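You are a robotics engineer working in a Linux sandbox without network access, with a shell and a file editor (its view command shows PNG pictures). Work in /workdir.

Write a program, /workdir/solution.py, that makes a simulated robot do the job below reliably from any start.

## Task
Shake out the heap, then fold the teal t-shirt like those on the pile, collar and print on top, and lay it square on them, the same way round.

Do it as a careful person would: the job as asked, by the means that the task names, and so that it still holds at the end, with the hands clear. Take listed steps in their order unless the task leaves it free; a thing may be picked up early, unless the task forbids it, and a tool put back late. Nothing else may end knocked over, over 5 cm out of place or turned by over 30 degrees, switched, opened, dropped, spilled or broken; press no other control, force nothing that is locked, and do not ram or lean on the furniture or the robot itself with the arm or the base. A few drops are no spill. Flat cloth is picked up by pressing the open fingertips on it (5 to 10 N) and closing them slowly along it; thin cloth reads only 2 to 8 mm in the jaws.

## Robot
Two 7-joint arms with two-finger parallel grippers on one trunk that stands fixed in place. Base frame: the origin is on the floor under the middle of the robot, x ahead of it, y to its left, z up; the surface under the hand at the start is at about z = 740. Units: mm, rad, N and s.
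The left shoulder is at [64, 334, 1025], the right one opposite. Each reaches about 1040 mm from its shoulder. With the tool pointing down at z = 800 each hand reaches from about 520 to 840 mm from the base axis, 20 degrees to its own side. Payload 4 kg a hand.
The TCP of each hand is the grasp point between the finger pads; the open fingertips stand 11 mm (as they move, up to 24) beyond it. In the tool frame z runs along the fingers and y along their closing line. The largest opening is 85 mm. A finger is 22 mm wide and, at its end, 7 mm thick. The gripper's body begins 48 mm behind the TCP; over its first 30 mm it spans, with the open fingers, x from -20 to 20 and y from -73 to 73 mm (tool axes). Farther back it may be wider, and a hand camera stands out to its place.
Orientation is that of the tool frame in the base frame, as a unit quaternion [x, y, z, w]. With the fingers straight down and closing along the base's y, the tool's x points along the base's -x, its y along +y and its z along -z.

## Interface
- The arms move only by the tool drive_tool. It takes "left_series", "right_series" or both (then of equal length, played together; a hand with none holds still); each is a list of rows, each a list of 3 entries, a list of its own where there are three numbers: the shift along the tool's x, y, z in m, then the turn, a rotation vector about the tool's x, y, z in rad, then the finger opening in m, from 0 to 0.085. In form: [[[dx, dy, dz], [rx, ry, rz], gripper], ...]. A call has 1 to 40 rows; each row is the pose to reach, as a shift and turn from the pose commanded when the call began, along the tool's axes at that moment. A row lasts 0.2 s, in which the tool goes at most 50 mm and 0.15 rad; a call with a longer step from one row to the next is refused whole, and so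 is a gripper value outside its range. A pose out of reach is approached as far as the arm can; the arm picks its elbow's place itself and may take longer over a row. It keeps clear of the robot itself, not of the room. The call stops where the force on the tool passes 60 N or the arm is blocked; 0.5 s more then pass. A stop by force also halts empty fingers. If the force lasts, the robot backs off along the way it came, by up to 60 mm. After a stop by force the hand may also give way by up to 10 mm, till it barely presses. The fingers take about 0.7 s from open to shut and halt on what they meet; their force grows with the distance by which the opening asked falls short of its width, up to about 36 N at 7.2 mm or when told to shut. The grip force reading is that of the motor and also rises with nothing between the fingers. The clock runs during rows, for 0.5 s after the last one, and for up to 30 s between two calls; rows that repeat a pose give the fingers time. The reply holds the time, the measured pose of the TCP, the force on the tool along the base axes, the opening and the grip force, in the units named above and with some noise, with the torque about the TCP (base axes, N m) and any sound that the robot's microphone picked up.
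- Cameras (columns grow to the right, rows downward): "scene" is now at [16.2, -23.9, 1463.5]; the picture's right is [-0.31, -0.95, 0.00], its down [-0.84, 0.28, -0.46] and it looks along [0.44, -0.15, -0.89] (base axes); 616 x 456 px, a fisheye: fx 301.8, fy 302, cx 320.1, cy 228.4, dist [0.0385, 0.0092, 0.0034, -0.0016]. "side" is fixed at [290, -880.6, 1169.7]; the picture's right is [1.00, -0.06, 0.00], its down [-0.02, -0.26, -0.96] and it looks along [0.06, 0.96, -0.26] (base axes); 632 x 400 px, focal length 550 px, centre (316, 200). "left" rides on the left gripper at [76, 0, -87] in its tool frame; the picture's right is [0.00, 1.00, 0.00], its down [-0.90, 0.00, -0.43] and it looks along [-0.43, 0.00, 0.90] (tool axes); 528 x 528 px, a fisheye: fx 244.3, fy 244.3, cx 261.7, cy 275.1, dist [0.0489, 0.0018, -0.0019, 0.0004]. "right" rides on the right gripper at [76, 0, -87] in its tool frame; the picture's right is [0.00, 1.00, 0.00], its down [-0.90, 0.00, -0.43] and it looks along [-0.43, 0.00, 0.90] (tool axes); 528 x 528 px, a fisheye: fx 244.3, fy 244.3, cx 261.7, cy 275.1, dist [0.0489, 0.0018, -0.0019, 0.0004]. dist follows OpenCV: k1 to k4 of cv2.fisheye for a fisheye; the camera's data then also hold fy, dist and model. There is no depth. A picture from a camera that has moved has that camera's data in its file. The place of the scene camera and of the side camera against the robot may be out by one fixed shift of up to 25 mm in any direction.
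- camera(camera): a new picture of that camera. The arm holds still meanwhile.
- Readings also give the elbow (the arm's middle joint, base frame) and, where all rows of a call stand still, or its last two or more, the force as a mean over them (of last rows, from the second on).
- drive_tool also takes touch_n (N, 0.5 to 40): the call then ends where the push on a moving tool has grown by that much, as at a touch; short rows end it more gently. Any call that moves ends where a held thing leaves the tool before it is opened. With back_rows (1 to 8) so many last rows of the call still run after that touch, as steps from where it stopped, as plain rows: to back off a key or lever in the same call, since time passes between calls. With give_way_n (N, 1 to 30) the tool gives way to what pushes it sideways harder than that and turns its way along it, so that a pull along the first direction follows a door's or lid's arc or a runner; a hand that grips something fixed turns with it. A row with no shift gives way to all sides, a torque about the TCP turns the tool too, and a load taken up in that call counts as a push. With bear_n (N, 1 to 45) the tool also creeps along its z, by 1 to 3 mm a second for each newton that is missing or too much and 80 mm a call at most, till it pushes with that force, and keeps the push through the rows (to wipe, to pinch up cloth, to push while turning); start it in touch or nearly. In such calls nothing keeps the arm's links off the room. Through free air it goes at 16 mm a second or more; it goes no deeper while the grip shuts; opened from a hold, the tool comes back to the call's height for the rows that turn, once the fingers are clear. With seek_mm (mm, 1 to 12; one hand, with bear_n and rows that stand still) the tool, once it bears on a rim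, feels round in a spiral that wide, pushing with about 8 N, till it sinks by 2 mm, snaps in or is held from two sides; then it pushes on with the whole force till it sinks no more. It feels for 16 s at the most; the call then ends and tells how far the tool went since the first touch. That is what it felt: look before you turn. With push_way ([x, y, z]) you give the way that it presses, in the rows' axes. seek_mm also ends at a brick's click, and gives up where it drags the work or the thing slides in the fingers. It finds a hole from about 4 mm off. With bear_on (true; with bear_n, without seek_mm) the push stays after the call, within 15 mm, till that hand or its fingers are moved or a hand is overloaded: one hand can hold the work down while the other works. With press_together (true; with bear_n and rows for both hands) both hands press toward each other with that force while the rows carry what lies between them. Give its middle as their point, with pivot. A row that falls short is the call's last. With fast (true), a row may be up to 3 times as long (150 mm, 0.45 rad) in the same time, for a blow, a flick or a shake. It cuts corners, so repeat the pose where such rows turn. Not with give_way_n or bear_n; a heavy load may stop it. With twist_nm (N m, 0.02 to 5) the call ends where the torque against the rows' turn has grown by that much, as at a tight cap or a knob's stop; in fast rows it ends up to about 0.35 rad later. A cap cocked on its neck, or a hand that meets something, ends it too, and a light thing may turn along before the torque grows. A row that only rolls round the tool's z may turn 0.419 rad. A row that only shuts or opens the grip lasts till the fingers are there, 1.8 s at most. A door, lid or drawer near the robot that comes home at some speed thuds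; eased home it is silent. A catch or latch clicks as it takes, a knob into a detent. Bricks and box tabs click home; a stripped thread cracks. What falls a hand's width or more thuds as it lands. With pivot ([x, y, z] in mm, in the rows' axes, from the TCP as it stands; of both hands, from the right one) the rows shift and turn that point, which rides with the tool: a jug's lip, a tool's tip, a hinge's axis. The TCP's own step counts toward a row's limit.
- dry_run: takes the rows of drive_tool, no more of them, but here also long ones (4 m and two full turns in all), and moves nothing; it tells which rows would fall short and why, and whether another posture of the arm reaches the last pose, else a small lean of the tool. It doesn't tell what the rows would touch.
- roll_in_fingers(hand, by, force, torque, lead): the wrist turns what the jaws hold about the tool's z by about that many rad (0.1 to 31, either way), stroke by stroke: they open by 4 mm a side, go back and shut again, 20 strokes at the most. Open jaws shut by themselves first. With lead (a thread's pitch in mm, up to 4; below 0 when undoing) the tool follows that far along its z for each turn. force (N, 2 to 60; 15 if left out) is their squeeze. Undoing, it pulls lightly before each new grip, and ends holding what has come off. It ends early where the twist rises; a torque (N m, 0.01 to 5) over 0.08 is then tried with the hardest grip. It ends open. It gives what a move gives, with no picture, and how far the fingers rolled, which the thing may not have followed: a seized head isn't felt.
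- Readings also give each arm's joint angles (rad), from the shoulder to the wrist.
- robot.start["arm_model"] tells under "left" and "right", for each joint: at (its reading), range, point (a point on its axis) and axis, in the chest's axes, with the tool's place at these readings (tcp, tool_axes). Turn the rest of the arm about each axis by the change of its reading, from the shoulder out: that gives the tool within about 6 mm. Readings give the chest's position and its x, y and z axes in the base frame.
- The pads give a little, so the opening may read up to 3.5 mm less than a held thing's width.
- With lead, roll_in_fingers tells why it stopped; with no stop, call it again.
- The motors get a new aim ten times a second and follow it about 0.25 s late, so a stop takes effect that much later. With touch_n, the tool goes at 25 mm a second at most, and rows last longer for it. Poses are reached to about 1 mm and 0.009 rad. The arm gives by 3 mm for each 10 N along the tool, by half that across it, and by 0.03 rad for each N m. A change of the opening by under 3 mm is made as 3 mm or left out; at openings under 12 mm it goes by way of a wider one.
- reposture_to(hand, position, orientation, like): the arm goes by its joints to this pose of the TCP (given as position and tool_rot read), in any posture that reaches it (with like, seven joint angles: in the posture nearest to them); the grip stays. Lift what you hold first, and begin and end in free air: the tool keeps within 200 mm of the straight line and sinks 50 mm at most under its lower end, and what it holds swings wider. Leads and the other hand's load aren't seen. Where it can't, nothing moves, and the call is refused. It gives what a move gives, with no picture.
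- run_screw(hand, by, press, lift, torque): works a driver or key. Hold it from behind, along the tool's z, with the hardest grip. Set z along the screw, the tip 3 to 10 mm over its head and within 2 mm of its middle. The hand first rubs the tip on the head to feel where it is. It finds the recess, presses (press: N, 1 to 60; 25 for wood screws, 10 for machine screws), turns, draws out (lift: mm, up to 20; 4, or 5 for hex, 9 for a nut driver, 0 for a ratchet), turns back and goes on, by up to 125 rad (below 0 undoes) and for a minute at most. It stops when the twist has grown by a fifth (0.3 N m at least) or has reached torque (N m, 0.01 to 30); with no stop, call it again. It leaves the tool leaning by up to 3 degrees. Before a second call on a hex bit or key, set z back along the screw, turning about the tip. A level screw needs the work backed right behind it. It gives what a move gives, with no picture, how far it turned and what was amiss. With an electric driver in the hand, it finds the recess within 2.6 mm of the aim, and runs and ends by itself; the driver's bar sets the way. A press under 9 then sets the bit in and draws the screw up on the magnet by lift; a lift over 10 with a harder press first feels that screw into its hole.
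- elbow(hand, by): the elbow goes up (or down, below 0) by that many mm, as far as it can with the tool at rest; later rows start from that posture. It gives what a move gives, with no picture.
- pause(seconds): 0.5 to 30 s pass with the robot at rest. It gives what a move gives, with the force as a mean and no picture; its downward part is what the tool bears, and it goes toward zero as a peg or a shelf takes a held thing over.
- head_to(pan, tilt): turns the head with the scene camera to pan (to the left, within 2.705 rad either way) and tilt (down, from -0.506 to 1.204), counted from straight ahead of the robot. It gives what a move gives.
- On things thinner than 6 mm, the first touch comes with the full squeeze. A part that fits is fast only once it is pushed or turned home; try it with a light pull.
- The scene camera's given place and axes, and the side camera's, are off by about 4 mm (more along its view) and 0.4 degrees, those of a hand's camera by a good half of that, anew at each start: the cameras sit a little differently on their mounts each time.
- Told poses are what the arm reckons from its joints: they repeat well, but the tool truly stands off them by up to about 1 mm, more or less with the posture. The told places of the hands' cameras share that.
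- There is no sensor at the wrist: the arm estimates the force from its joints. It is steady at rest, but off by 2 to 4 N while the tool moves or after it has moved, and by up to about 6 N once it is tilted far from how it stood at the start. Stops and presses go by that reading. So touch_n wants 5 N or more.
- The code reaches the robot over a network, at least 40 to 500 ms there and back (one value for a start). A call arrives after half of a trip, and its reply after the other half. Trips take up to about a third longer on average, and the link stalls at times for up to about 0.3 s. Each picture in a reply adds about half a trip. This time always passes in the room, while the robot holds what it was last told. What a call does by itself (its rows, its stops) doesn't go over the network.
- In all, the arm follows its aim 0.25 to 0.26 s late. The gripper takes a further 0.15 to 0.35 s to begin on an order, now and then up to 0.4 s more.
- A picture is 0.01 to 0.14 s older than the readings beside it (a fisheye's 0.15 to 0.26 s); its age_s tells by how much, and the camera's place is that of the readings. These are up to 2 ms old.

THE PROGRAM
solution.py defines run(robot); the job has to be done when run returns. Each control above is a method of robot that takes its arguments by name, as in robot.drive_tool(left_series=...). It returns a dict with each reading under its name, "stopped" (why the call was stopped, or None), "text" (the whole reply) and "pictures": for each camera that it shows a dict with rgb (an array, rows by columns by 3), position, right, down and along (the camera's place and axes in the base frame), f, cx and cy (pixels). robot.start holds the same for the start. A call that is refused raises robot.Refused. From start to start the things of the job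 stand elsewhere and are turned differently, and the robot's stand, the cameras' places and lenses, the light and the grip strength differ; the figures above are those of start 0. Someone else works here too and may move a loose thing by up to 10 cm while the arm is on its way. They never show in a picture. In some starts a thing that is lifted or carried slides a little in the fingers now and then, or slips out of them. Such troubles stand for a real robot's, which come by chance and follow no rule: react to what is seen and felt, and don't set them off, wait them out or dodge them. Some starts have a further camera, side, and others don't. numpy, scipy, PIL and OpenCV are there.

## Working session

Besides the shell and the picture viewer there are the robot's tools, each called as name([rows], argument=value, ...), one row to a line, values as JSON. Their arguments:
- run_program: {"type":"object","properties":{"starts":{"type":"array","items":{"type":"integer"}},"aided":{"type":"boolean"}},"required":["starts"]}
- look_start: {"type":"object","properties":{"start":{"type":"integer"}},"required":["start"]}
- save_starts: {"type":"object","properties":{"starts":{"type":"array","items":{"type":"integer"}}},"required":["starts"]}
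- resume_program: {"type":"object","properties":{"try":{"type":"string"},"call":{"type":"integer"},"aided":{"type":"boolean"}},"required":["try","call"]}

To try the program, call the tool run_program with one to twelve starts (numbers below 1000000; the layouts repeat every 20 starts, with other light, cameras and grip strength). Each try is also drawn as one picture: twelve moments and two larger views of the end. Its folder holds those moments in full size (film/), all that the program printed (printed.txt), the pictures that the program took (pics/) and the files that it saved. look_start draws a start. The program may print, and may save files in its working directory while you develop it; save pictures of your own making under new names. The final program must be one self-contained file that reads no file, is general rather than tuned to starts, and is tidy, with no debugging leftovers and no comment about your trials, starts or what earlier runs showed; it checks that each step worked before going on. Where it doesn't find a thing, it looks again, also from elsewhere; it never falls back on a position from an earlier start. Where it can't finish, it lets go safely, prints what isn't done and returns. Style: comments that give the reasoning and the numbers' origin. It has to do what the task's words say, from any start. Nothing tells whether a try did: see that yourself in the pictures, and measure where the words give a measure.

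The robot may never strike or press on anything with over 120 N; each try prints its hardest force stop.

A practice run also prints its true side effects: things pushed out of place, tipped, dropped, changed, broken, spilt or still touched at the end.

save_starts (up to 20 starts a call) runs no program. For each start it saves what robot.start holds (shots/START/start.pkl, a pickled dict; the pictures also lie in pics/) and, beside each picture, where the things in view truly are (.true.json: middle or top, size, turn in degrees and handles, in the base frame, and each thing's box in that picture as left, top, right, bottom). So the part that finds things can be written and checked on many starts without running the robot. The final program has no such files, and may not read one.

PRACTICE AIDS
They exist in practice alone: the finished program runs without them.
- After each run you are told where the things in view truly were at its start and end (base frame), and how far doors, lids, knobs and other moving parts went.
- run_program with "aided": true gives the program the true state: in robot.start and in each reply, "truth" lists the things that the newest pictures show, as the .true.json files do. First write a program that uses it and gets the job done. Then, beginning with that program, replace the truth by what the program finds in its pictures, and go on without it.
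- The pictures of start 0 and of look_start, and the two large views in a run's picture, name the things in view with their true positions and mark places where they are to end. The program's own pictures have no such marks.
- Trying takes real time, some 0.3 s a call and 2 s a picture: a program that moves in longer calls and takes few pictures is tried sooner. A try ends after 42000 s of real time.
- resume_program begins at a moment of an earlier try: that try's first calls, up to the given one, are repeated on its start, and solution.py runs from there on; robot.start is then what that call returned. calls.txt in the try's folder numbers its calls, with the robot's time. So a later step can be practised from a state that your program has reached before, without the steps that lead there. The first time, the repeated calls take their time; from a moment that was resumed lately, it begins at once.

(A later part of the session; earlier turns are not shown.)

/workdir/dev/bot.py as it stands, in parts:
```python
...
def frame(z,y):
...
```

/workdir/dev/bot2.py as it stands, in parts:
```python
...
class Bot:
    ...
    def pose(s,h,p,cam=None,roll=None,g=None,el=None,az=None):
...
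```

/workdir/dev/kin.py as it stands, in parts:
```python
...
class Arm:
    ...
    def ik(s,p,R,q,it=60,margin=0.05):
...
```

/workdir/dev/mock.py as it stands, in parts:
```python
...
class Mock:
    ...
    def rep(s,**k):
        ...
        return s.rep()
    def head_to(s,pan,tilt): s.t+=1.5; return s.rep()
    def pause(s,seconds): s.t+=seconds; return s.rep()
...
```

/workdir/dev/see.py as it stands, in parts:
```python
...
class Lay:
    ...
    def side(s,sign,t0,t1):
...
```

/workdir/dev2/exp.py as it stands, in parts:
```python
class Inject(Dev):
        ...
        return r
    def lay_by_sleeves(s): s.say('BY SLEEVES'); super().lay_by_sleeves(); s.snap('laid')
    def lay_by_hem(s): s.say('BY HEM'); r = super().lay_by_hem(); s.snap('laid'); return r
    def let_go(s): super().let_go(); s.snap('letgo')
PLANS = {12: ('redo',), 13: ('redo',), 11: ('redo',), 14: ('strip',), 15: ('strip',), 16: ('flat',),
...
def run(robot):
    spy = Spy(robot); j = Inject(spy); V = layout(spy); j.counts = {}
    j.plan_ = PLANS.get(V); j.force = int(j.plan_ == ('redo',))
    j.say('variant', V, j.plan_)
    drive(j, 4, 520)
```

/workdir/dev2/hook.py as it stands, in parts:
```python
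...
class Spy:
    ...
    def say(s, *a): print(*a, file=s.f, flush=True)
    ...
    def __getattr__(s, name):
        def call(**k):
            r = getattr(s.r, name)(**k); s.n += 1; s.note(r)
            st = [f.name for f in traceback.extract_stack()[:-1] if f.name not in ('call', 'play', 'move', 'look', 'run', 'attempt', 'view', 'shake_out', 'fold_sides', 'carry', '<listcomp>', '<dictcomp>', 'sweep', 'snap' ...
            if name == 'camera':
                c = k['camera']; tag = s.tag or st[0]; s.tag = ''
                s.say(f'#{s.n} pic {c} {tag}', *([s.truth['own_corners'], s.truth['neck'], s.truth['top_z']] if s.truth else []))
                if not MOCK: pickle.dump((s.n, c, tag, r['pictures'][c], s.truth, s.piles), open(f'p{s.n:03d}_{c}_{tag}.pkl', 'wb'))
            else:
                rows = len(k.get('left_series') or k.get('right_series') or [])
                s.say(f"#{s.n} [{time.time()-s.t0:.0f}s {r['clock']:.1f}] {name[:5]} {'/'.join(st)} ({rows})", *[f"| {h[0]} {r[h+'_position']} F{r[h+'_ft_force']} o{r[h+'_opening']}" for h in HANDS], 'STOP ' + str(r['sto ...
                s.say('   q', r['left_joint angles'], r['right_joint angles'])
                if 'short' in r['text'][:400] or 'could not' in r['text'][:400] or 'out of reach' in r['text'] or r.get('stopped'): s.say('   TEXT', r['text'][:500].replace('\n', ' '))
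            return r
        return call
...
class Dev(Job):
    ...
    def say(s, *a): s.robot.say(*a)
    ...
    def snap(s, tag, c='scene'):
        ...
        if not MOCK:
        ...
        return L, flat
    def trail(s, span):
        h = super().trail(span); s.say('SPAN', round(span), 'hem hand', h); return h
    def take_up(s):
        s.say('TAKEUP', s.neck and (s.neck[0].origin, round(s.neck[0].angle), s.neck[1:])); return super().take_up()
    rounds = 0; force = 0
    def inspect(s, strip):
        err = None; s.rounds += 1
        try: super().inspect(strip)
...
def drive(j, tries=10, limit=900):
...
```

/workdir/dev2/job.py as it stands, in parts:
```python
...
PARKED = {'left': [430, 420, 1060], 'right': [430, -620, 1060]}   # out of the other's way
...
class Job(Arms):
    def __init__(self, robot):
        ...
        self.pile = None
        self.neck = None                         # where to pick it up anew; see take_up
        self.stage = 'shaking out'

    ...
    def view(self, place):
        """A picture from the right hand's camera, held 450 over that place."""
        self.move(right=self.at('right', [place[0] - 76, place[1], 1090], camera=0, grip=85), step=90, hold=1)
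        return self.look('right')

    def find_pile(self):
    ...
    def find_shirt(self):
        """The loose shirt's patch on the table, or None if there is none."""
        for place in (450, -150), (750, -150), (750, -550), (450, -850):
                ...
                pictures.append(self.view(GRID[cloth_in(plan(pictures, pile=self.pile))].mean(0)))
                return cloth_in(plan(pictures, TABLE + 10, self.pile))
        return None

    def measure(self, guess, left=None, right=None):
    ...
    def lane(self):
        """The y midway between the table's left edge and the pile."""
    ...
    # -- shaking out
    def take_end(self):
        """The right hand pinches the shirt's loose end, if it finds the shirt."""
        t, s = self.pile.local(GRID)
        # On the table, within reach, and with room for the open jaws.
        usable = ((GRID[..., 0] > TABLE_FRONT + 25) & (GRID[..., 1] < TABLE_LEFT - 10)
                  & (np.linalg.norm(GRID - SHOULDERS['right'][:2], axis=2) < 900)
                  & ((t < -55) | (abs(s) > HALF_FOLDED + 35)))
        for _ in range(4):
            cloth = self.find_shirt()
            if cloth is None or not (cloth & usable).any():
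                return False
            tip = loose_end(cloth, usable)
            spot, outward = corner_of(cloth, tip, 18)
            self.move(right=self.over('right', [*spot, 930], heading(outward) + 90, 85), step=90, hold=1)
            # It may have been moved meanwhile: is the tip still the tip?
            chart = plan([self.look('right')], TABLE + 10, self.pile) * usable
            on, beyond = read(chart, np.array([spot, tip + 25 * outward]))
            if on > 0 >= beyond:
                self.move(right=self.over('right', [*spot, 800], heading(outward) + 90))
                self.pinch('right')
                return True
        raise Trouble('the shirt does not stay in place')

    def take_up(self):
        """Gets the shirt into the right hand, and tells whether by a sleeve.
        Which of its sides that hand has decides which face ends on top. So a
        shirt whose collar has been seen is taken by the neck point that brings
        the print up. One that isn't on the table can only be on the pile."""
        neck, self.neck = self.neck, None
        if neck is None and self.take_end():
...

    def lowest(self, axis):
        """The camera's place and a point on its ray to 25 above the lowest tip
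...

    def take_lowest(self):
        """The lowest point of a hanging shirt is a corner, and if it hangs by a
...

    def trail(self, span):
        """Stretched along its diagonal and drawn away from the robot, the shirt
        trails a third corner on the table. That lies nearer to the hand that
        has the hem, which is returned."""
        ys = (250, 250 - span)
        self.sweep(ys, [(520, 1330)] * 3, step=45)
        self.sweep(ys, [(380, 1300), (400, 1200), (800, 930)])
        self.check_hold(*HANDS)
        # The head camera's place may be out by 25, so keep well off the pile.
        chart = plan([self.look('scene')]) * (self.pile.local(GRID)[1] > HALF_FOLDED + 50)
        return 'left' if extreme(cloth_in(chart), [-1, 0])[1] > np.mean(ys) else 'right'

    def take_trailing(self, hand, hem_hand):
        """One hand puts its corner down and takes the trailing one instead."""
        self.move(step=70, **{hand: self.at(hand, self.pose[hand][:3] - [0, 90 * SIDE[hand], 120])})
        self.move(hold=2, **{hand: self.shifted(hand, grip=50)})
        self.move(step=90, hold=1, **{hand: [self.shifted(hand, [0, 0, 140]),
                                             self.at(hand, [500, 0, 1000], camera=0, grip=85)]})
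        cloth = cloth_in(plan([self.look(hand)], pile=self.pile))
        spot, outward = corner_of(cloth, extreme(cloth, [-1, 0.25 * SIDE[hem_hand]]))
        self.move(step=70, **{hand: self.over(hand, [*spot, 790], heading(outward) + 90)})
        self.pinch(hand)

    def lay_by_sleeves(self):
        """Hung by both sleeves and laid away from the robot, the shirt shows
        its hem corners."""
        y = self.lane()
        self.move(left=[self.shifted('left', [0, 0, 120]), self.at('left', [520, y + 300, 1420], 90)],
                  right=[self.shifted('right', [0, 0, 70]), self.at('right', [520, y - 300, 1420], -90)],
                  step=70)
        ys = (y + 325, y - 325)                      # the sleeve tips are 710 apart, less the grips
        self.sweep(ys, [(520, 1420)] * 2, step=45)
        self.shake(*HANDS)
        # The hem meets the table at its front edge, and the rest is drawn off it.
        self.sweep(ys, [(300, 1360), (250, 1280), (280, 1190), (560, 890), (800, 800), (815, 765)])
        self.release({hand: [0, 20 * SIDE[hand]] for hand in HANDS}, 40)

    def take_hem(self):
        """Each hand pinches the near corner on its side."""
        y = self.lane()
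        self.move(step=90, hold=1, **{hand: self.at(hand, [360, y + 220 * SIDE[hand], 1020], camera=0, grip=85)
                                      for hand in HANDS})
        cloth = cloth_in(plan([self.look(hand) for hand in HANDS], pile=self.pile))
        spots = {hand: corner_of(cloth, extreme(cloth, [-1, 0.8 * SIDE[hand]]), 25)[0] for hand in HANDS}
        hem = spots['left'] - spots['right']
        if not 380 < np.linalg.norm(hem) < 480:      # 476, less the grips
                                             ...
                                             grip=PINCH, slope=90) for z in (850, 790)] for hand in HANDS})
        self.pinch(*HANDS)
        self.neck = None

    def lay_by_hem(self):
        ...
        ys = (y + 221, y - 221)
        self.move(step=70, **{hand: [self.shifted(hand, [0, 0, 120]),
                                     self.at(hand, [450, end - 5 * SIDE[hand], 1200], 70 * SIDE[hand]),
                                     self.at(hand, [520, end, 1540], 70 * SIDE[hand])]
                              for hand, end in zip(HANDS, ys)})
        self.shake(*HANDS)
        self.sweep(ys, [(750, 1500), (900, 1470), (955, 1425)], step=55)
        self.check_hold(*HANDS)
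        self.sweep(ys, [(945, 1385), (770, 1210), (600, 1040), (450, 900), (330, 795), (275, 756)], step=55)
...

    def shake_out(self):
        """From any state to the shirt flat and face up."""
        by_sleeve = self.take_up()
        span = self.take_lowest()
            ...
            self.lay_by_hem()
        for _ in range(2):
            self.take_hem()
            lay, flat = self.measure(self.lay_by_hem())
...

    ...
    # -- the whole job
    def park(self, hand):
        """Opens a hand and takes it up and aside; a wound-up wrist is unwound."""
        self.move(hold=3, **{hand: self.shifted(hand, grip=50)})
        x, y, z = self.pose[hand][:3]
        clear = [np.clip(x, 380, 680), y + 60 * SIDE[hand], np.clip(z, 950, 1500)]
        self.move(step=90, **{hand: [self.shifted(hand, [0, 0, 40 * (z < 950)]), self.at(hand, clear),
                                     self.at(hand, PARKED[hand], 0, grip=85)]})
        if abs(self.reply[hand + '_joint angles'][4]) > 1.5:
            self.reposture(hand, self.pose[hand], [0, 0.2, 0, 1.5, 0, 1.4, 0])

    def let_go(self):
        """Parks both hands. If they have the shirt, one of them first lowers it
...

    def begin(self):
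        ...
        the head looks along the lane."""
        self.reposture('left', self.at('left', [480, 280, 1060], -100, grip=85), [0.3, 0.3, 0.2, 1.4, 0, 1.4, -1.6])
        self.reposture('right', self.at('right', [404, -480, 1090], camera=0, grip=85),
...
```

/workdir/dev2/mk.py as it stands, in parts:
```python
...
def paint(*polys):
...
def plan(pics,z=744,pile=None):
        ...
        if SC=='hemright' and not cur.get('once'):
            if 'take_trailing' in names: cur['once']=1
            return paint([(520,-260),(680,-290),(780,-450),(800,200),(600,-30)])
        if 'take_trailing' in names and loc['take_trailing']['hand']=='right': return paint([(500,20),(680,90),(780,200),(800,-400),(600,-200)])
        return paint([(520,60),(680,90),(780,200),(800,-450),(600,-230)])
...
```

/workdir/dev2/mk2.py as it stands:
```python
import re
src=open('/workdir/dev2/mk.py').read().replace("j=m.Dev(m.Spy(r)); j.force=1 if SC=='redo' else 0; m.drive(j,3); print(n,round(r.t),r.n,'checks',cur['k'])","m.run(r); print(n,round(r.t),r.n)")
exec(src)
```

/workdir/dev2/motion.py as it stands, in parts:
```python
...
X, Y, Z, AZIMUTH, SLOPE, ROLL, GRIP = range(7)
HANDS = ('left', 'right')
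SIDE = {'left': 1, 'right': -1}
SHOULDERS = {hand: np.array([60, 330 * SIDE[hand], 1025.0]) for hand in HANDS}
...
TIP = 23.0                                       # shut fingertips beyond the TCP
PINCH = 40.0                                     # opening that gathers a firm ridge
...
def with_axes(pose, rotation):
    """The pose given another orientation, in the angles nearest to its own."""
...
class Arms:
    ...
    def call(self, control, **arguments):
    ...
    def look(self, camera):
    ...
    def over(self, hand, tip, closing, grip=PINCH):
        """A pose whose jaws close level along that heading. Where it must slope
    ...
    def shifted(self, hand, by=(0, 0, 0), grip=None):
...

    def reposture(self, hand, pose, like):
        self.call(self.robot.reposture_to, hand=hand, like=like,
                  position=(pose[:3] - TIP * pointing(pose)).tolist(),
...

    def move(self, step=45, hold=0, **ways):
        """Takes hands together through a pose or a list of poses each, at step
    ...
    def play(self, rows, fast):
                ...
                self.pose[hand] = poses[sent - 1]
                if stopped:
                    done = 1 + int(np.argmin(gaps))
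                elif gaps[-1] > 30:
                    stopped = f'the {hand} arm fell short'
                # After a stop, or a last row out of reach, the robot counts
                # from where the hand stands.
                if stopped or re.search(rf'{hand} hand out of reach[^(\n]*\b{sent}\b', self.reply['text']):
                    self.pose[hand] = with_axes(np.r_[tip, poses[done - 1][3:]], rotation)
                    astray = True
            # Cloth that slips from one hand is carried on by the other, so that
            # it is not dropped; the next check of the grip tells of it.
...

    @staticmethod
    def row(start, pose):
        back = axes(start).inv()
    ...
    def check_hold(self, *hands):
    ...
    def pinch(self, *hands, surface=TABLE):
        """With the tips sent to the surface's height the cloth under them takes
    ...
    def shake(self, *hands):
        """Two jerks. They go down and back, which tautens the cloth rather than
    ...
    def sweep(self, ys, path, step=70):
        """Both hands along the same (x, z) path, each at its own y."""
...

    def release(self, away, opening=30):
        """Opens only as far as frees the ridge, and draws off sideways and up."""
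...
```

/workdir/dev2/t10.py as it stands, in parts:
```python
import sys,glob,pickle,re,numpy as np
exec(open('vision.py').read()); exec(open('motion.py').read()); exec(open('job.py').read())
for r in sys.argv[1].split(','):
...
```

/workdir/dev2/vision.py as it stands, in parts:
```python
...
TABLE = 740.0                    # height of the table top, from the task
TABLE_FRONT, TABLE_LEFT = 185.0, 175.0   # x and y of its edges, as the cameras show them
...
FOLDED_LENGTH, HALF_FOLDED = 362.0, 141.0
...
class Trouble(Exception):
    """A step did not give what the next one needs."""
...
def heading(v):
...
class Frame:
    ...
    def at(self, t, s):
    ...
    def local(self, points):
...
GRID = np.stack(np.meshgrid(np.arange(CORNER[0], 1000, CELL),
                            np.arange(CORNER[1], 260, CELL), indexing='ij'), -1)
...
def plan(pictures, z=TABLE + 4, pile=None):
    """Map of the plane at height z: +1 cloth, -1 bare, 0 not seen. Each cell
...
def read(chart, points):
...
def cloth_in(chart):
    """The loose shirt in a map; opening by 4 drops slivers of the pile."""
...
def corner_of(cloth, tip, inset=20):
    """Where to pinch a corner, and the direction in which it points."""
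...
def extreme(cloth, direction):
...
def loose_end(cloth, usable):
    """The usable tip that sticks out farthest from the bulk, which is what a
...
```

```bash
cd /workdir/runs; grep -h "^#.*left the tool" 0*/log.txt | sed -E 's/.*\] drive ([^ ]*) .* o([0-9.]+) \| r .* o([0-9.]+) STOP.*\((left|right) hand.*/\1 \2 \3 \4/' | cut -c1-100
cd /workdir/dev2 && mkdir -p old18 && cp vision.py motion.py job.py main.py old18/ && python3 - <<'E'
s=open('motion.py').read()
a=s.index("            # Cloth that slips from one hand"); b=s.index("    @staticmethod\n    def row")
s=s[:a]+'''            if stopped:
                raise Trouble(stopped)
            rows = {hand: poses[sent:] for hand, poses in rows.items()}
            if astray and any(rows.values()):
                return self.move(step=70 if fast else 45, **rows)

'''+s[b:]
s=s.replace('''    def move(self, step=45, hold=0, **ways):''','''    def unwind(self, hand):
        """In time, rolls of the hand wind up the upper arm and the forearm, till
        a joint meets its stop. In free air they are set straight again."""
        joints = self.reply[hand + '_joint angles']
        if max(abs(joints[2]), abs(joints[4])) > 1.2:
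            self.reposture(hand, self.pose[hand])

    def move(self, step=45, hold=0, **ways):''')
s=s.replace('''    def reposture(self, hand, pose, like):
        self.call(self.robot.reposture_to, hand=hand, like=like,''','''    def reposture(self, hand, pose):
        """To that pose by the joints, with the elbow up and the forearm unrolled."""
        self.call(self.robot.reposture_to, hand=hand,
                  like=[0, 0.2, 0, 1.5, 0, 1.4, np.radians(pose[ROLL]).item()],''')
s=s.replace('''    def release(self, away, opening=30):''','''    def eased(self, ys):
        """Where the hands, now at rest at these ys, pull with no more than 3 N.
        Cloth gives by about 8 mm a newton, and creeps out of the jaws from 7 N on."""
        pull = (self.reply['right_ft_force'][1] - self.reply['left_ft_force'][1]) / 2
        give = np.clip(4 * (pull - 3), 0, 50)
        return ys[0] - give, ys[1] + give

    def release(self, away, opening=30):''')
open('motion.py','w').write(s)

s=open('job.py').read()
s=s.replace('''step=90, hold=1)
        return self.look('right')''','''step=90, hold=1)
        self.unwind('right')
        return self.look('right')''')
a=s.index("    def take_end(self):"); b=s.index("    def lowest(self, axis):")
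s=s[:a]+'''    def take_end(self):
        """The right hand pinches the shirt's loose end."""
        t, s = self.pile.local(GRID)
        # On the table, within reach, and with room for the open jaws.
        usable = ((GRID[..., 0] > TABLE_FRONT + 25) & (GRID[..., 1] < TABLE_LEFT - 10)
                  & (np.linalg.norm(GRID - SHOULDERS['right'][:2], axis=2) < 900)
                  & ((t < -55) | (abs(s) > HALF_FOLDED + 35)))
        for _ in range(4):
            cloth = self.find_shirt()
            if not (cloth & usable).any():
                raise Trouble('the shirt lies out of reach')
            tip = loose_end(cloth, usable)
            spot, outward = corner_of(cloth, tip, 18)
            self.move(right=self.over('right', [*spot, 930], heading(outward) + 90, 85), step=90, hold=1)
            # It may have been moved meanwhile: is the tip still the tip?
            chart = plan([self.look('right')], TABLE + 10, self.pile) * usable
            on, beyond = read(chart, np.array([spot, tip + 25 * outward]))
            if on > 0 >= beyond:
                self.move(right=self.over('right', [*spot, 800], heading(outward) + 90))
                return self.pinch('right')
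        raise Trouble('the shirt does not stay in place')

    def take_neck(self, frame, side, surface):
        """The right hand pinches the neck point on that side."""
        spot = frame.at(30, side * 85)
        self.move(step=90, right=[self.over('right', [*spot, z], frame.angle + 90) for z in (950, surface + 60)])
        self.pinch('right', surface=surface)

'''+s[b:]
s=s.replace('''        """The loose shirt's patch on the table, or None if there is none."""''','''        """The loose shirt's patch on the table."""''')
s=s.replace('''                return cloth_in(plan(pictures, TABLE + 10, self.pile))
        return None
''','''                return cloth_in(plan(pictures, TABLE + 10, self.pile))
        raise Trouble('the shirt was not found on the table')
''')
s=s.replace("self.neck = None                         # where to pick it up anew; see take_up","self.neck = None                         # its frame, side and height, while known")
a=s.index("    def trail(self, span):"); b=s.index("    def take_hem(self):")
s=s[:a]+'''    def trail(self, span):
        """Stretched along its diagonal and drawn away from the robot, the shirt
        trails a third corner on the table. Returns the hand that has the hem,
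        which is the one nearer to that corner, and how far the corner trails."""
        ys = (250, 250 - span)
        self.sweep(ys, [(520, 1330)] * 3, step=45)
        self.sweep(ys, [(380, 1300), (400, 1200), (800, 930)])
        self.check_hold(*HANDS)
        # The head camera's place may be out by 25, so keep well off the pile.
        chart = plan([self.look('scene')]) * (self.pile.local(GRID)[1] > HALF_FOLDED + 50)
        x, y = extreme(cloth_in(chart), [-1, 0])
        return 'left' if y > np.mean(ys) else 'right', 800 - x

    def put_down(self, hand, then):
        """One hand puts its corner down, and goes to that place with open jaws."""
        self.move(step=70, **{hand: self.at(hand, self.pose[hand][:3] - [0, 90 * SIDE[hand], 120])})
        self.move(hold=2, **{hand: self.shifted(hand, grip=50)})
        self.move(step=90, hold=1, **{hand: [self.shifted(hand, [0, 0, 140]), self.at(hand, then, camera=0, grip=85)]})

    def take_trailing(self, hand, hem_hand):
        """One hand takes the trailing corner instead of its own."""
        self.put_down(hand, [500, 0 if hem_hand == 'left' else -170, 1000])
        cloth = cloth_in(plan([self.look(hand)], pile=self.pile))
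        spot, outward = corner_of(cloth, extreme(cloth, [-1, 0.25 * SIDE[hem_hand]]))
        self.move(step=70, **{hand: self.over(hand, [*spot, 790], heading(outward) + 90)})
        self.pinch(hand)

    def take_sleeves(self):
        """Gets a sleeve into each hand, and returns the hand that came last.
        Held by a sleeve and the hem corner opposite, the shirt trails the other
        sleeve, by 240 to 380. Held by anything else it trails some other corner
        a shorter way, and is hung up anew by that one.

        Which side each hand has decides which face ends on top. So a shirt whose
        collar has been seen is taken by the neck point that brings the print up."""
        neck, self.neck = self.neck, None
        if neck:
            self.take_neck(*neck)
        else:
            self.take_end()
        for by_neck in (neck, None, None):
            hem_hand, trailing = self.trail(self.take_lowest())
            if trailing > 210 and not by_neck:
                self.take_trailing(hem_hand, hem_hand)
                return hem_hand
            self.put_down('left', PARKED['left'])
            self.take_trailing('right', hem_hand)
        raise Trouble('no sleeve comes free')

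    def lay_by_sleeves(self, last):
        """Hung by both sleeves and laid away from the robot, the shirt shows
        its hem corners. The rolls are those that leave the sleeves untwisted."""
        y = self.lane()
        rolls = {'left': 90 * SIDE[last], 'right': -90}
        self.move(step=70, **{hand: [self.shifted(hand, [0, 0, 120 if hand == last else 70]),
                                     self.at(hand, [520, y + 300 * SIDE[hand], 1420], rolls[hand])]
                              for hand in HANDS})
        ys = (y + 325, y - 325)                      # the sleeve tips are 710 apart, less the grips
        self.sweep(ys, [(520, 1420)] * 4, step=45)
        ys = self.eased(ys)
        self.sweep(ys, [(520, 1420)], step=45)
        self.shake(*HANDS)
        # The hem meets the table at its front edge, and the rest is drawn off it.
        self.sweep(ys, [(300, 1360), (250, 1280), (280, 1190), (560, 890), (800, 800), (815, 765)])
        self.release({hand: [0, 20 * SIDE[hand]] for hand in HANDS}, 40)

'''+s[b:]
s=s.replace('''                                      for hand in HANDS})
        cloth = cloth_in(plan([self.look(hand) for hand in HANDS], pile=self.pile))''','''                                      for hand in HANDS})
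        for hand in HANDS:
            self.unwind(hand)
        cloth = cloth_in(plan([self.look(hand) for hand in HANDS], pile=self.pile))''')
s=s.replace('''        self.move(step=70, **{hand: [self.shifted(hand, [0, 0, 120]),
                                     self.at(hand, [450, end - 5 * SIDE[hand], 1200], 70 * SIDE[hand]),
                                     self.at(hand, [520, end, 1540], 70 * SIDE[hand])]
                              for hand, end in zip(HANDS, ys)})
        self.shake(*HANDS)
''','''        self.move(step=70, **{hand: [self.shifted(hand, [0, 0, 120]),
                                     self.at(hand, [450, end - 5 * SIDE[hand], 1200], 70 * SIDE[hand]),
                                     self.at(hand, [520, end, 1540], 70 * SIDE[hand])]
                              for hand, end in zip(HANDS, ys)})
        self.shake(*HANDS)
        ys = self.eased(ys)
''')
a=s.index("        by_sleeve = self.take_up()"); b=s.index("        for _ in range(2):\n            self.take_hem()")
s=s[:a]+"        self.lay_by_sleeves(self.take_sleeves())\n"+s[b:]
a=s.index("        self.move(step=90, hold=1,\n                  **{far:"); b=s.index("        self.pinch(*HANDS)\n        taut")
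s=s[:a]+'''        # The near wrist passes close by the far arm, so that one goes first and
        # turns its elbow up, out of the way.
        waiting = self.over(near, [400, spots[near][1] - 200 * side, 950], closing)
        self.move(step=90, **{far: [self.at(far, [640, spots[far][1] + 120 * side, 980], 0, grip=PINCH),
                                    hover + [-20, 0, 65, 0, 0, 0, 0]], near: [waiting, waiting]})
        self.call(self.robot.elbow, hand=far, by=100)
        self.move(step=90, hold=1, **{far: [self.pose[far], hover],
                                      near: [self.over(near, [*spots[near], z], closing) for z in (850, 785)]})
'''+s[b:]
a=s.index("    def park(self, hand):"); b=s.index("    def let_go(self):")
s=s[:a]+'''    def park(self, hand):
        """Opens a hand, takes it up and aside, and sets its arm straight."""
        self.move(hold=3, **{hand: self.shifted(hand, grip=50)})
        x, y, z = self.pose[hand][:3]
        clear = [np.clip(x, 380, 680), y + 60 * SIDE[hand], np.clip(z, 950, 1500)]
        with suppress(Trouble):                      # a wound-up arm may fall short
            self.move(step=90, **{hand: [self.shifted(hand, [0, 0, 40 * (z < 950)]), self.at(hand, clear, grip=85)]})
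        self.reposture(hand, self.at(hand, PARKED[hand], 0))

'''+s[b:]
s=s.replace('''-100, grip=85), [0.3, 0.3, 0.2, 1.4, 0, 1.4, -1.6])''','''-100, grip=85))''')
s=s.replace('''camera=0, grip=85),
                       [-0.4, 0.2, 0, 1.4, 0, 1.5, 0.4])''','''camera=0, grip=85))''')
open('job.py','w').write(s)
E
grep -A1 "^#[12] " ../runs/017_start80/log.txt | grep "^   q"; sed -n '/def play/,/@staticmethod/p' motion.py
```

```text
#17 [  580s, 48.3] stretch SHORT  (3 rows) | l [519.4, 319.9, 1330.8] F[-1.4, -0.8, 0.2] o0.0 | r [5
stack 0.0 5.8 left
lay_by_sleeves 0.0 3.6 left
lay_by_sleeves 3.3 0.0 right
take_lowest 41.2 4.8 left
lay_by_sleeves 0.0 4.3 left
lay_by_sleeves 2.8 0.0 right
lay_by_sleeves 0.0 4.1 left
lay_by_hem/lay_by_hem 3.2 0.0 right
lay_by_hem/lay_by_hem 3.6 0.0 right
lay_by_hem/lay_by_hem 0.0 3.6 left
   q [0.297, 0.265, 0.25, 1.433, -0.066, 1.45, -1.676] [0.532, 0.295, 1.189, 1.445, -0.272, 1.583, -2.505]
   q [0.297, 0.265, 0.248, 1.433, -0.065, 1.45, -1.676] [-0.349, 0.143, 0.079, 1.487, -0.012, 1.51, 0.428]
    def play(self, rows, fast):
        """Sends poses as rows, which count from the pose last commanded. A call
        takes 40, and its turns are kept well under half a circle."""
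        while any(rows.values()):
            series = {hand: [] for hand in rows}
            for poses in list(zip(*rows.values()))[:40]:
                entries = [self.row(self.pose[hand], pose) for hand, pose in zip(rows, poses)]
                if max(np.linalg.norm(entry[1]) for entry in entries) > 2.7:
                    break
                for hand, entry in zip(rows, entries):
                    series[hand].append(entry)
            self.call(self.robot.drive_tool, fast=fast,
                      **{hand + '_series': entries for hand, entries in series.items()})
            stopped, astray = self.reply['stopped'], False
            done = sent = min(map(len, series.values()))
            for hand, poses in rows.items():
                rotation = Rotation.from_quat(self.reply[hand + '_tool_rot'])
                tip = self.reply[hand + '_position'] + rotation.apply([0, 0, TIP])
                gaps = [np.linalg.norm(tip - pose[:3]) for pose in poses[:sent]]
                self.pose[hand] = poses[sent - 1]
                if stopped:
                    done = 1 + int(np.argmin(gaps))
                elif gaps[-1] > 30:
                    stopped = f'the {hand} arm fell short'
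                # After a stop, or a last row out of reach, the robot counts
                # from where the hand stands.
                if stopped or re.search(rf'{hand} hand out of reach[^(\n]*\b{sent}\b', self.reply['text']):
                    self.pose[hand] = with_axes(np.r_[tip, poses[done - 1][3:]], rotation)
                    astray = True
            if stopped:
                raise Trouble(stopped)
            rows = {hand: poses[sent:] for hand, poses in rows.items()}
            if astray and any(rows.values()):
                return self.move(step=70 if fast else 45, **rows)

    @staticmethod
```

```bash
cd /workdir/dev2 && grep -h -B7 "^#.*take_lowest.*left the tool" ../runs/01*/log.txt | grep "^#" | cut -c1-260; python3 - <<'E'
s=open('motion.py').read()
a=s.index("            done = sent = min("); b=s.index("            if stopped:\n                raise Trouble(stopped)")
s=s[:a]+'''            sent = min(map(len, series.values()))
            for hand, poses in rows.items():
                rotation = Rotation.from_quat(self.reply[hand + '_tool_rot'])
                tip = self.reply[hand + '_position'] + rotation.apply([0, 0, TIP])
                gaps = [np.linalg.norm(tip - pose[:3]) for pose in poses[:sent]]
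                if gaps[-1] > 30 and not stopped:
                    stopped = f'the {hand} arm fell short'
                self.pose[hand] = poses[sent - 1]
                # After a stop, or a last row out of reach, the robot counts
                # from where the hand stands.
                if stopped or re.search(rf'{hand} hand out of reach[^(\\n]*\\b{sent}\\b', self.reply['text']):
                    self.pose[hand] = with_axes(np.r_[tip, poses[np.argmin(gaps)][3:]], rotation)
                    astray = True
'''+s[b:]
s=s.replace('''        self.call(self.robot.reposture_to, hand=hand,
                  like=[0, 0.2, 0, 1.5, 0, 1.4, np.radians(pose[ROLL]).item()],''','''        swing, roll = np.radians(pose[[AZIMUTH, ROLL]] * SIDE[hand]).tolist()   # the arms are mirrored
        self.call(self.robot.reposture_to, hand=hand, like=[-swing, 0.2, 0, 1.5, 0, 1.4, roll],''')
open('motion.py','w').write(s)
s=open('hook.py').read()
a=s.index("    def trail(s, span):"); b=s.index("    rounds = 0; force = 0")
s=s[:a]+'''    def trail(s, span):
        h = super().trail(span); s.say('SPAN', round(span), h[0], round(h[1])); return h
    def take_neck(s, *a): s.say('NECK', a[1:]); return super().take_neck(*a)
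    def eased(s, ys):
        r = super().eased(ys); s.say('EASE', round(ys[0] - r[0])); return r
'''+s[b:]
s=s.replace("'take_up', 'drive')","'take_sleeves', 'drive')").replace("r['text'][:500].replace('\\n', ' '))","re.findall(r'[^\\n]*(?:short|reach|stopped|could not)[^\\n]*', r['text']))")
s=s.replace("""                s.say('   q',""","""                if name == 'elbow': s.say('   ELBOW', re.findall(r'[^\\n]*elbow[^\\n]*', r['text']))
                s.say('   q',""")
open('hook.py','w').write(s)
s=open('exp.py').read()
s=s.replace("def lay_by_sleeves(s): s.say('BY SLEEVES'); super().lay_by_sleeves(); s.snap('laid')","def lay_by_sleeves(s, last): s.say('BY SLEEVES', last); super().lay_by_sleeves(last); s.snap('laid')")
s=s.replace("    def lay_by_hem(s): s.say('BY HEM'); r = super().lay_by_hem(); s.snap('laid'); return r\n","")
s=s.replace("drive(j, 4, 520)","drive(j, 5, 560)")
open('exp.py','w').write(s)
s=open('../dev/mock.py').read()
s=s.replace("    def head_to(","""    def elbow(s,hand,by):
        q=s.q[hand].copy(); q[0]+=q[2]*0.5; q[2]=0; s.q[hand],e,_=s.arm[hand].ik(*s.c[hand],q); s.t+=2; return s.rep()
    def head_to(""")
open('../dev/mock.py','w').write(s)
s=open('mk.py').read()
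s=s.replace("""            if 'take_trailing' in names: cur['once']=1
            return paint([(520,-260),(680,-290),(780,-450),(800,200),(600,-30)])""","""            if 'take_trailing' in names: cur['once']=1
            return paint([(450,-260),(680,-290),(780,-450),(800,200),(600,-30)])""")
s=s.replace("return paint([(500,20),(680,90),(780,200),(800,-400),(600,-200)])","return paint([(580,90),(680,120),(780,200),(800,-400),(640,-200)])")
open('mk.py','w').write(s)
E
sh build.sh; for sc in nominal redo facedown hemright miss; do python3 mk.py 11,12 $sc; done 2>&1 | cut -c1-220;  python3 mk2.py 14,16,17,18,19,0,3,5 | cut -c1-200
```

```text
#143 pic left take_lowest [[599.0, -199.0, 1752.0], [544.0, -199.0, 1394.0], [625.0, -195.0, 1045.0], [621.0, -237.0, 1268.0]] [601.0, -247.0, 1133.0] 1803.0
#144 [4590s 305.0] drive take_lowest (6) | l [615.2, -206.5, 1075.7] F[-1.4, -0.5, 0.7] o85.3 | r [579.2, -205.0, 1773.8] F[-0.6, 0.4, -1.9] o4.8 
#145 [4693s 311.0] drive take_lowest (3) | l [615.2, -206.6, 1075.5] F[0.5, -0.5, 1.0] o41.2 | r [579.2, -204.9, 1773.8] F[-0.6, 0.3, -2.0] o4.8 
#146 [4743s 313.7] drive take_lowest (9) | l [537.1, 155.0, 1278.1] F[0.4, -0.3, 0.1] o41.2 | r [522.5, -378.4, 1446.6] F[0.4, -0.3, -1.8] o4.8 STOP stopped in row 8 (left hand): the held thing left the tool; the commanded pose is now the measured one
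== layout 11 nominal
['drive', 'attempt', 'stack', 'carry'] call 94: err 0 dq 0.67 clear [131. 146.] [ 0.7  1.4 -0.9  1.  -0.1  0.3  1.3] [-1.2  0.6 -0.1  1.9 -0.   0.8 -0.7]
done at attempt 1
11 198 100 checks 15
== layout 12 nominal
done at attempt 1
12 192 99 checks 15
== layout 11 redo
['drive', 'attempt', 'stack', 'carry'] call 94: err 0 dq 0.67 clear [131. 146.] [ 0.7  1.4 -0.9  1.  -0.1  0.3  1.3] [-1.2  0.6 -0.1  1.9 -0.   0.8 -0.7]
trouble laying on the pile forced
['drive', 'attempt', 'stack', 'carry'] call 208: err 0 dq 0.67 clear [131. 146.] [ 0.7  1.4 -0.9  1.  -0.1  0.3  1.3] [-1.2  0.6 -0.1  1.9 -0.   0.8 -0.7]
done at attempt 2
11 430 214 checks 35
== layout 12 redo
trouble laying on the pile forced
done at attempt 2
12 419 212 checks 35
== layout 11 facedown
trouble shaking out the shirt lies face down
['drive', 'attempt', 'stack', 'carry'] call 165: err 0 dq 0.67 clear [131. 146.] [ 0.7  1.4 -0.9  1.  -0.1  0.3  1.3] [-1.2  0.6 -0.1  1.9 -0.   0.8 -0.7]
done at attempt 2
11 345 171 checks 30
== layout 12 facedown
trouble shaking out the shirt lies face down
done at attempt 2
12 339 170 checks 30
== layout 11 hemright
['drive', 'attempt', 'stack', 'carry'] call 94: err 0 dq 0.67 clear [131. 146.] [ 0.7  1.4 -0.9  1.  -0.1  0.3  1.3] [-1.2  0.6 -0.1  1.9 -0.   0.8 -0.7]
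done at attempt 1
11 198 100 checks 15
== layout 12 hemright
done at attempt 1
12 192 99 checks 15
== layout 11 miss
['drive', 'attempt', 'stack', 'carry'] call 94: err 0 dq 0.67 clear [131. 146.] [ 0.7  1.4 -0.9  1.  -0.1  0.3  1.3] [-1.2  0.6 -0.1  1.9 -0.   0.8 -0.7]
done at attempt 1
11 198 100 checks 15
== layout 12 miss
done at attempt 1
12 192 99 checks 15
== layout 14 nominal
trouble folding forced as strip
done at attempt 2
14 392 201
== layout 16 nominal
trouble folding forced when flat
done at attempt 2
16 342 173
== layout 17 nominal
trouble shaking out mock slip
done at attempt 2
17 302 155
== layout 18 nominal
trouble shaking out mock slip
done at attempt 2
18 307 156
== layout 19 nominal
trouble shaking out mock slip
done at attempt 2
19 283 143
== layout 0 nominal
trouble laying on the pile mock slip
done at attempt 2
0 385 198
== layout 3 nominal
trouble shaking out mock slip
done at attempt 2
3 261 129
== layout 5 nominal
trouble shaking out mock slip
['drive', 'attempt', 'let_go', 'let_go'] call 23: err 13 dq 0.52 clear [381. 232.] [ 0.5  0.8  0.3  0.6 -0.3  1.8 -3. ] [ 0.2  0.1 -0.   0.6 -0.   0.6  0. ]
done at attempt 2
5 245 124
```

```bash
cd /workdir/dev2; ls; wc -l vision.py motion.py job.py main.py exp.py hook.py 2>/dev/null; cat build.sh; cat exp.py
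```

```text
build.sh
exp.py
gaps.py
hook.py
job.py
main.py
mk.py
mk2.py
motion.py
old10
old12
old14
old17
old18
prof.py
replay.py
t1.py
t10.py
t11.py
t12.py
t13.py
t14.py
t2.py
t3.py
t4.py
t5.py
t6.py
t7.py
t8.py
t9.py
vision.py
  256 vision.py
  269 motion.py
  492 job.py
   21 main.py
   30 exp.py
   99 hook.py
 1167 total
cd /workdir/dev2; cat vision.py motion.py job.py hook.py exp.py > /workdir/solution.py
class Inject(Dev):
    """makes one thing go wrong once"""
    plan_ = None; counts = {}
    def slip(s, *hands):
        s.say('SLIP', hands)
        s.move(hold=3, **{h: s.shifted(h, grip=40) for h in hands}); s.move(hold=3, **{h: s.shifted(h, grip=0) for h in hands})
    def check_hold(s, *hands):
        st = [f.name for f in traceback.extract_stack()[:-1]]
        key = st[-2] + '/' + st[-1] if st[-1] in ('shake', 'pinch') else st[-1]
        s.counts[key] = s.counts.get(key, 0) + 1
        if s.plan_ and s.plan_[0] == 'slip' and s.plan_[1:3] == (key, s.counts[key]):
            p, s.plan_ = s.plan_, None; s.slip(*p[3])
            if MOCK: raise Trouble('mock slip')
        Job.check_hold(s, *hands)
    def fold_sides(s, lay):
        if s.plan_ == ('flat',): s.plan_ = None; raise Trouble('forced when flat')
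        r = super().fold_sides(lay)
        if s.plan_ == ('strip',): s.plan_ = None; raise Trouble('forced as strip')
        return r
    def lay_by_sleeves(s, last): s.say('BY SLEEVES', last); super().lay_by_sleeves(last); s.snap('laid')
    def let_go(s): super().let_go(); s.snap('letgo')
PLANS = {12: ('redo',), 13: ('redo',), 11: ('redo',), 14: ('strip',), 15: ('strip',), 16: ('flat',),
         17: ('slip', 'lay_by_hem/shake', 1, ('left',)), 18: ('slip', 'lay_by_hem/shake', 1, ('right',)),
         19: ('slip', 'lay_by_sleeves/shake', 1, HANDS), 0: ('slip', 'stack', 1, ('left',)),
         3: ('slip', 'take_lowest', 2, ('right',)), 5: ('slip', 'take_lowest/shake', 1, ('right',))}
def run(robot):
    spy = Spy(robot); j = Inject(spy); V = layout(spy); j.counts = {}
    j.plan_ = PLANS.get(V); j.force = int(j.plan_ == ('redo',))
    j.say('variant', V, j.plan_)
    drive(j, 5, 560)
```

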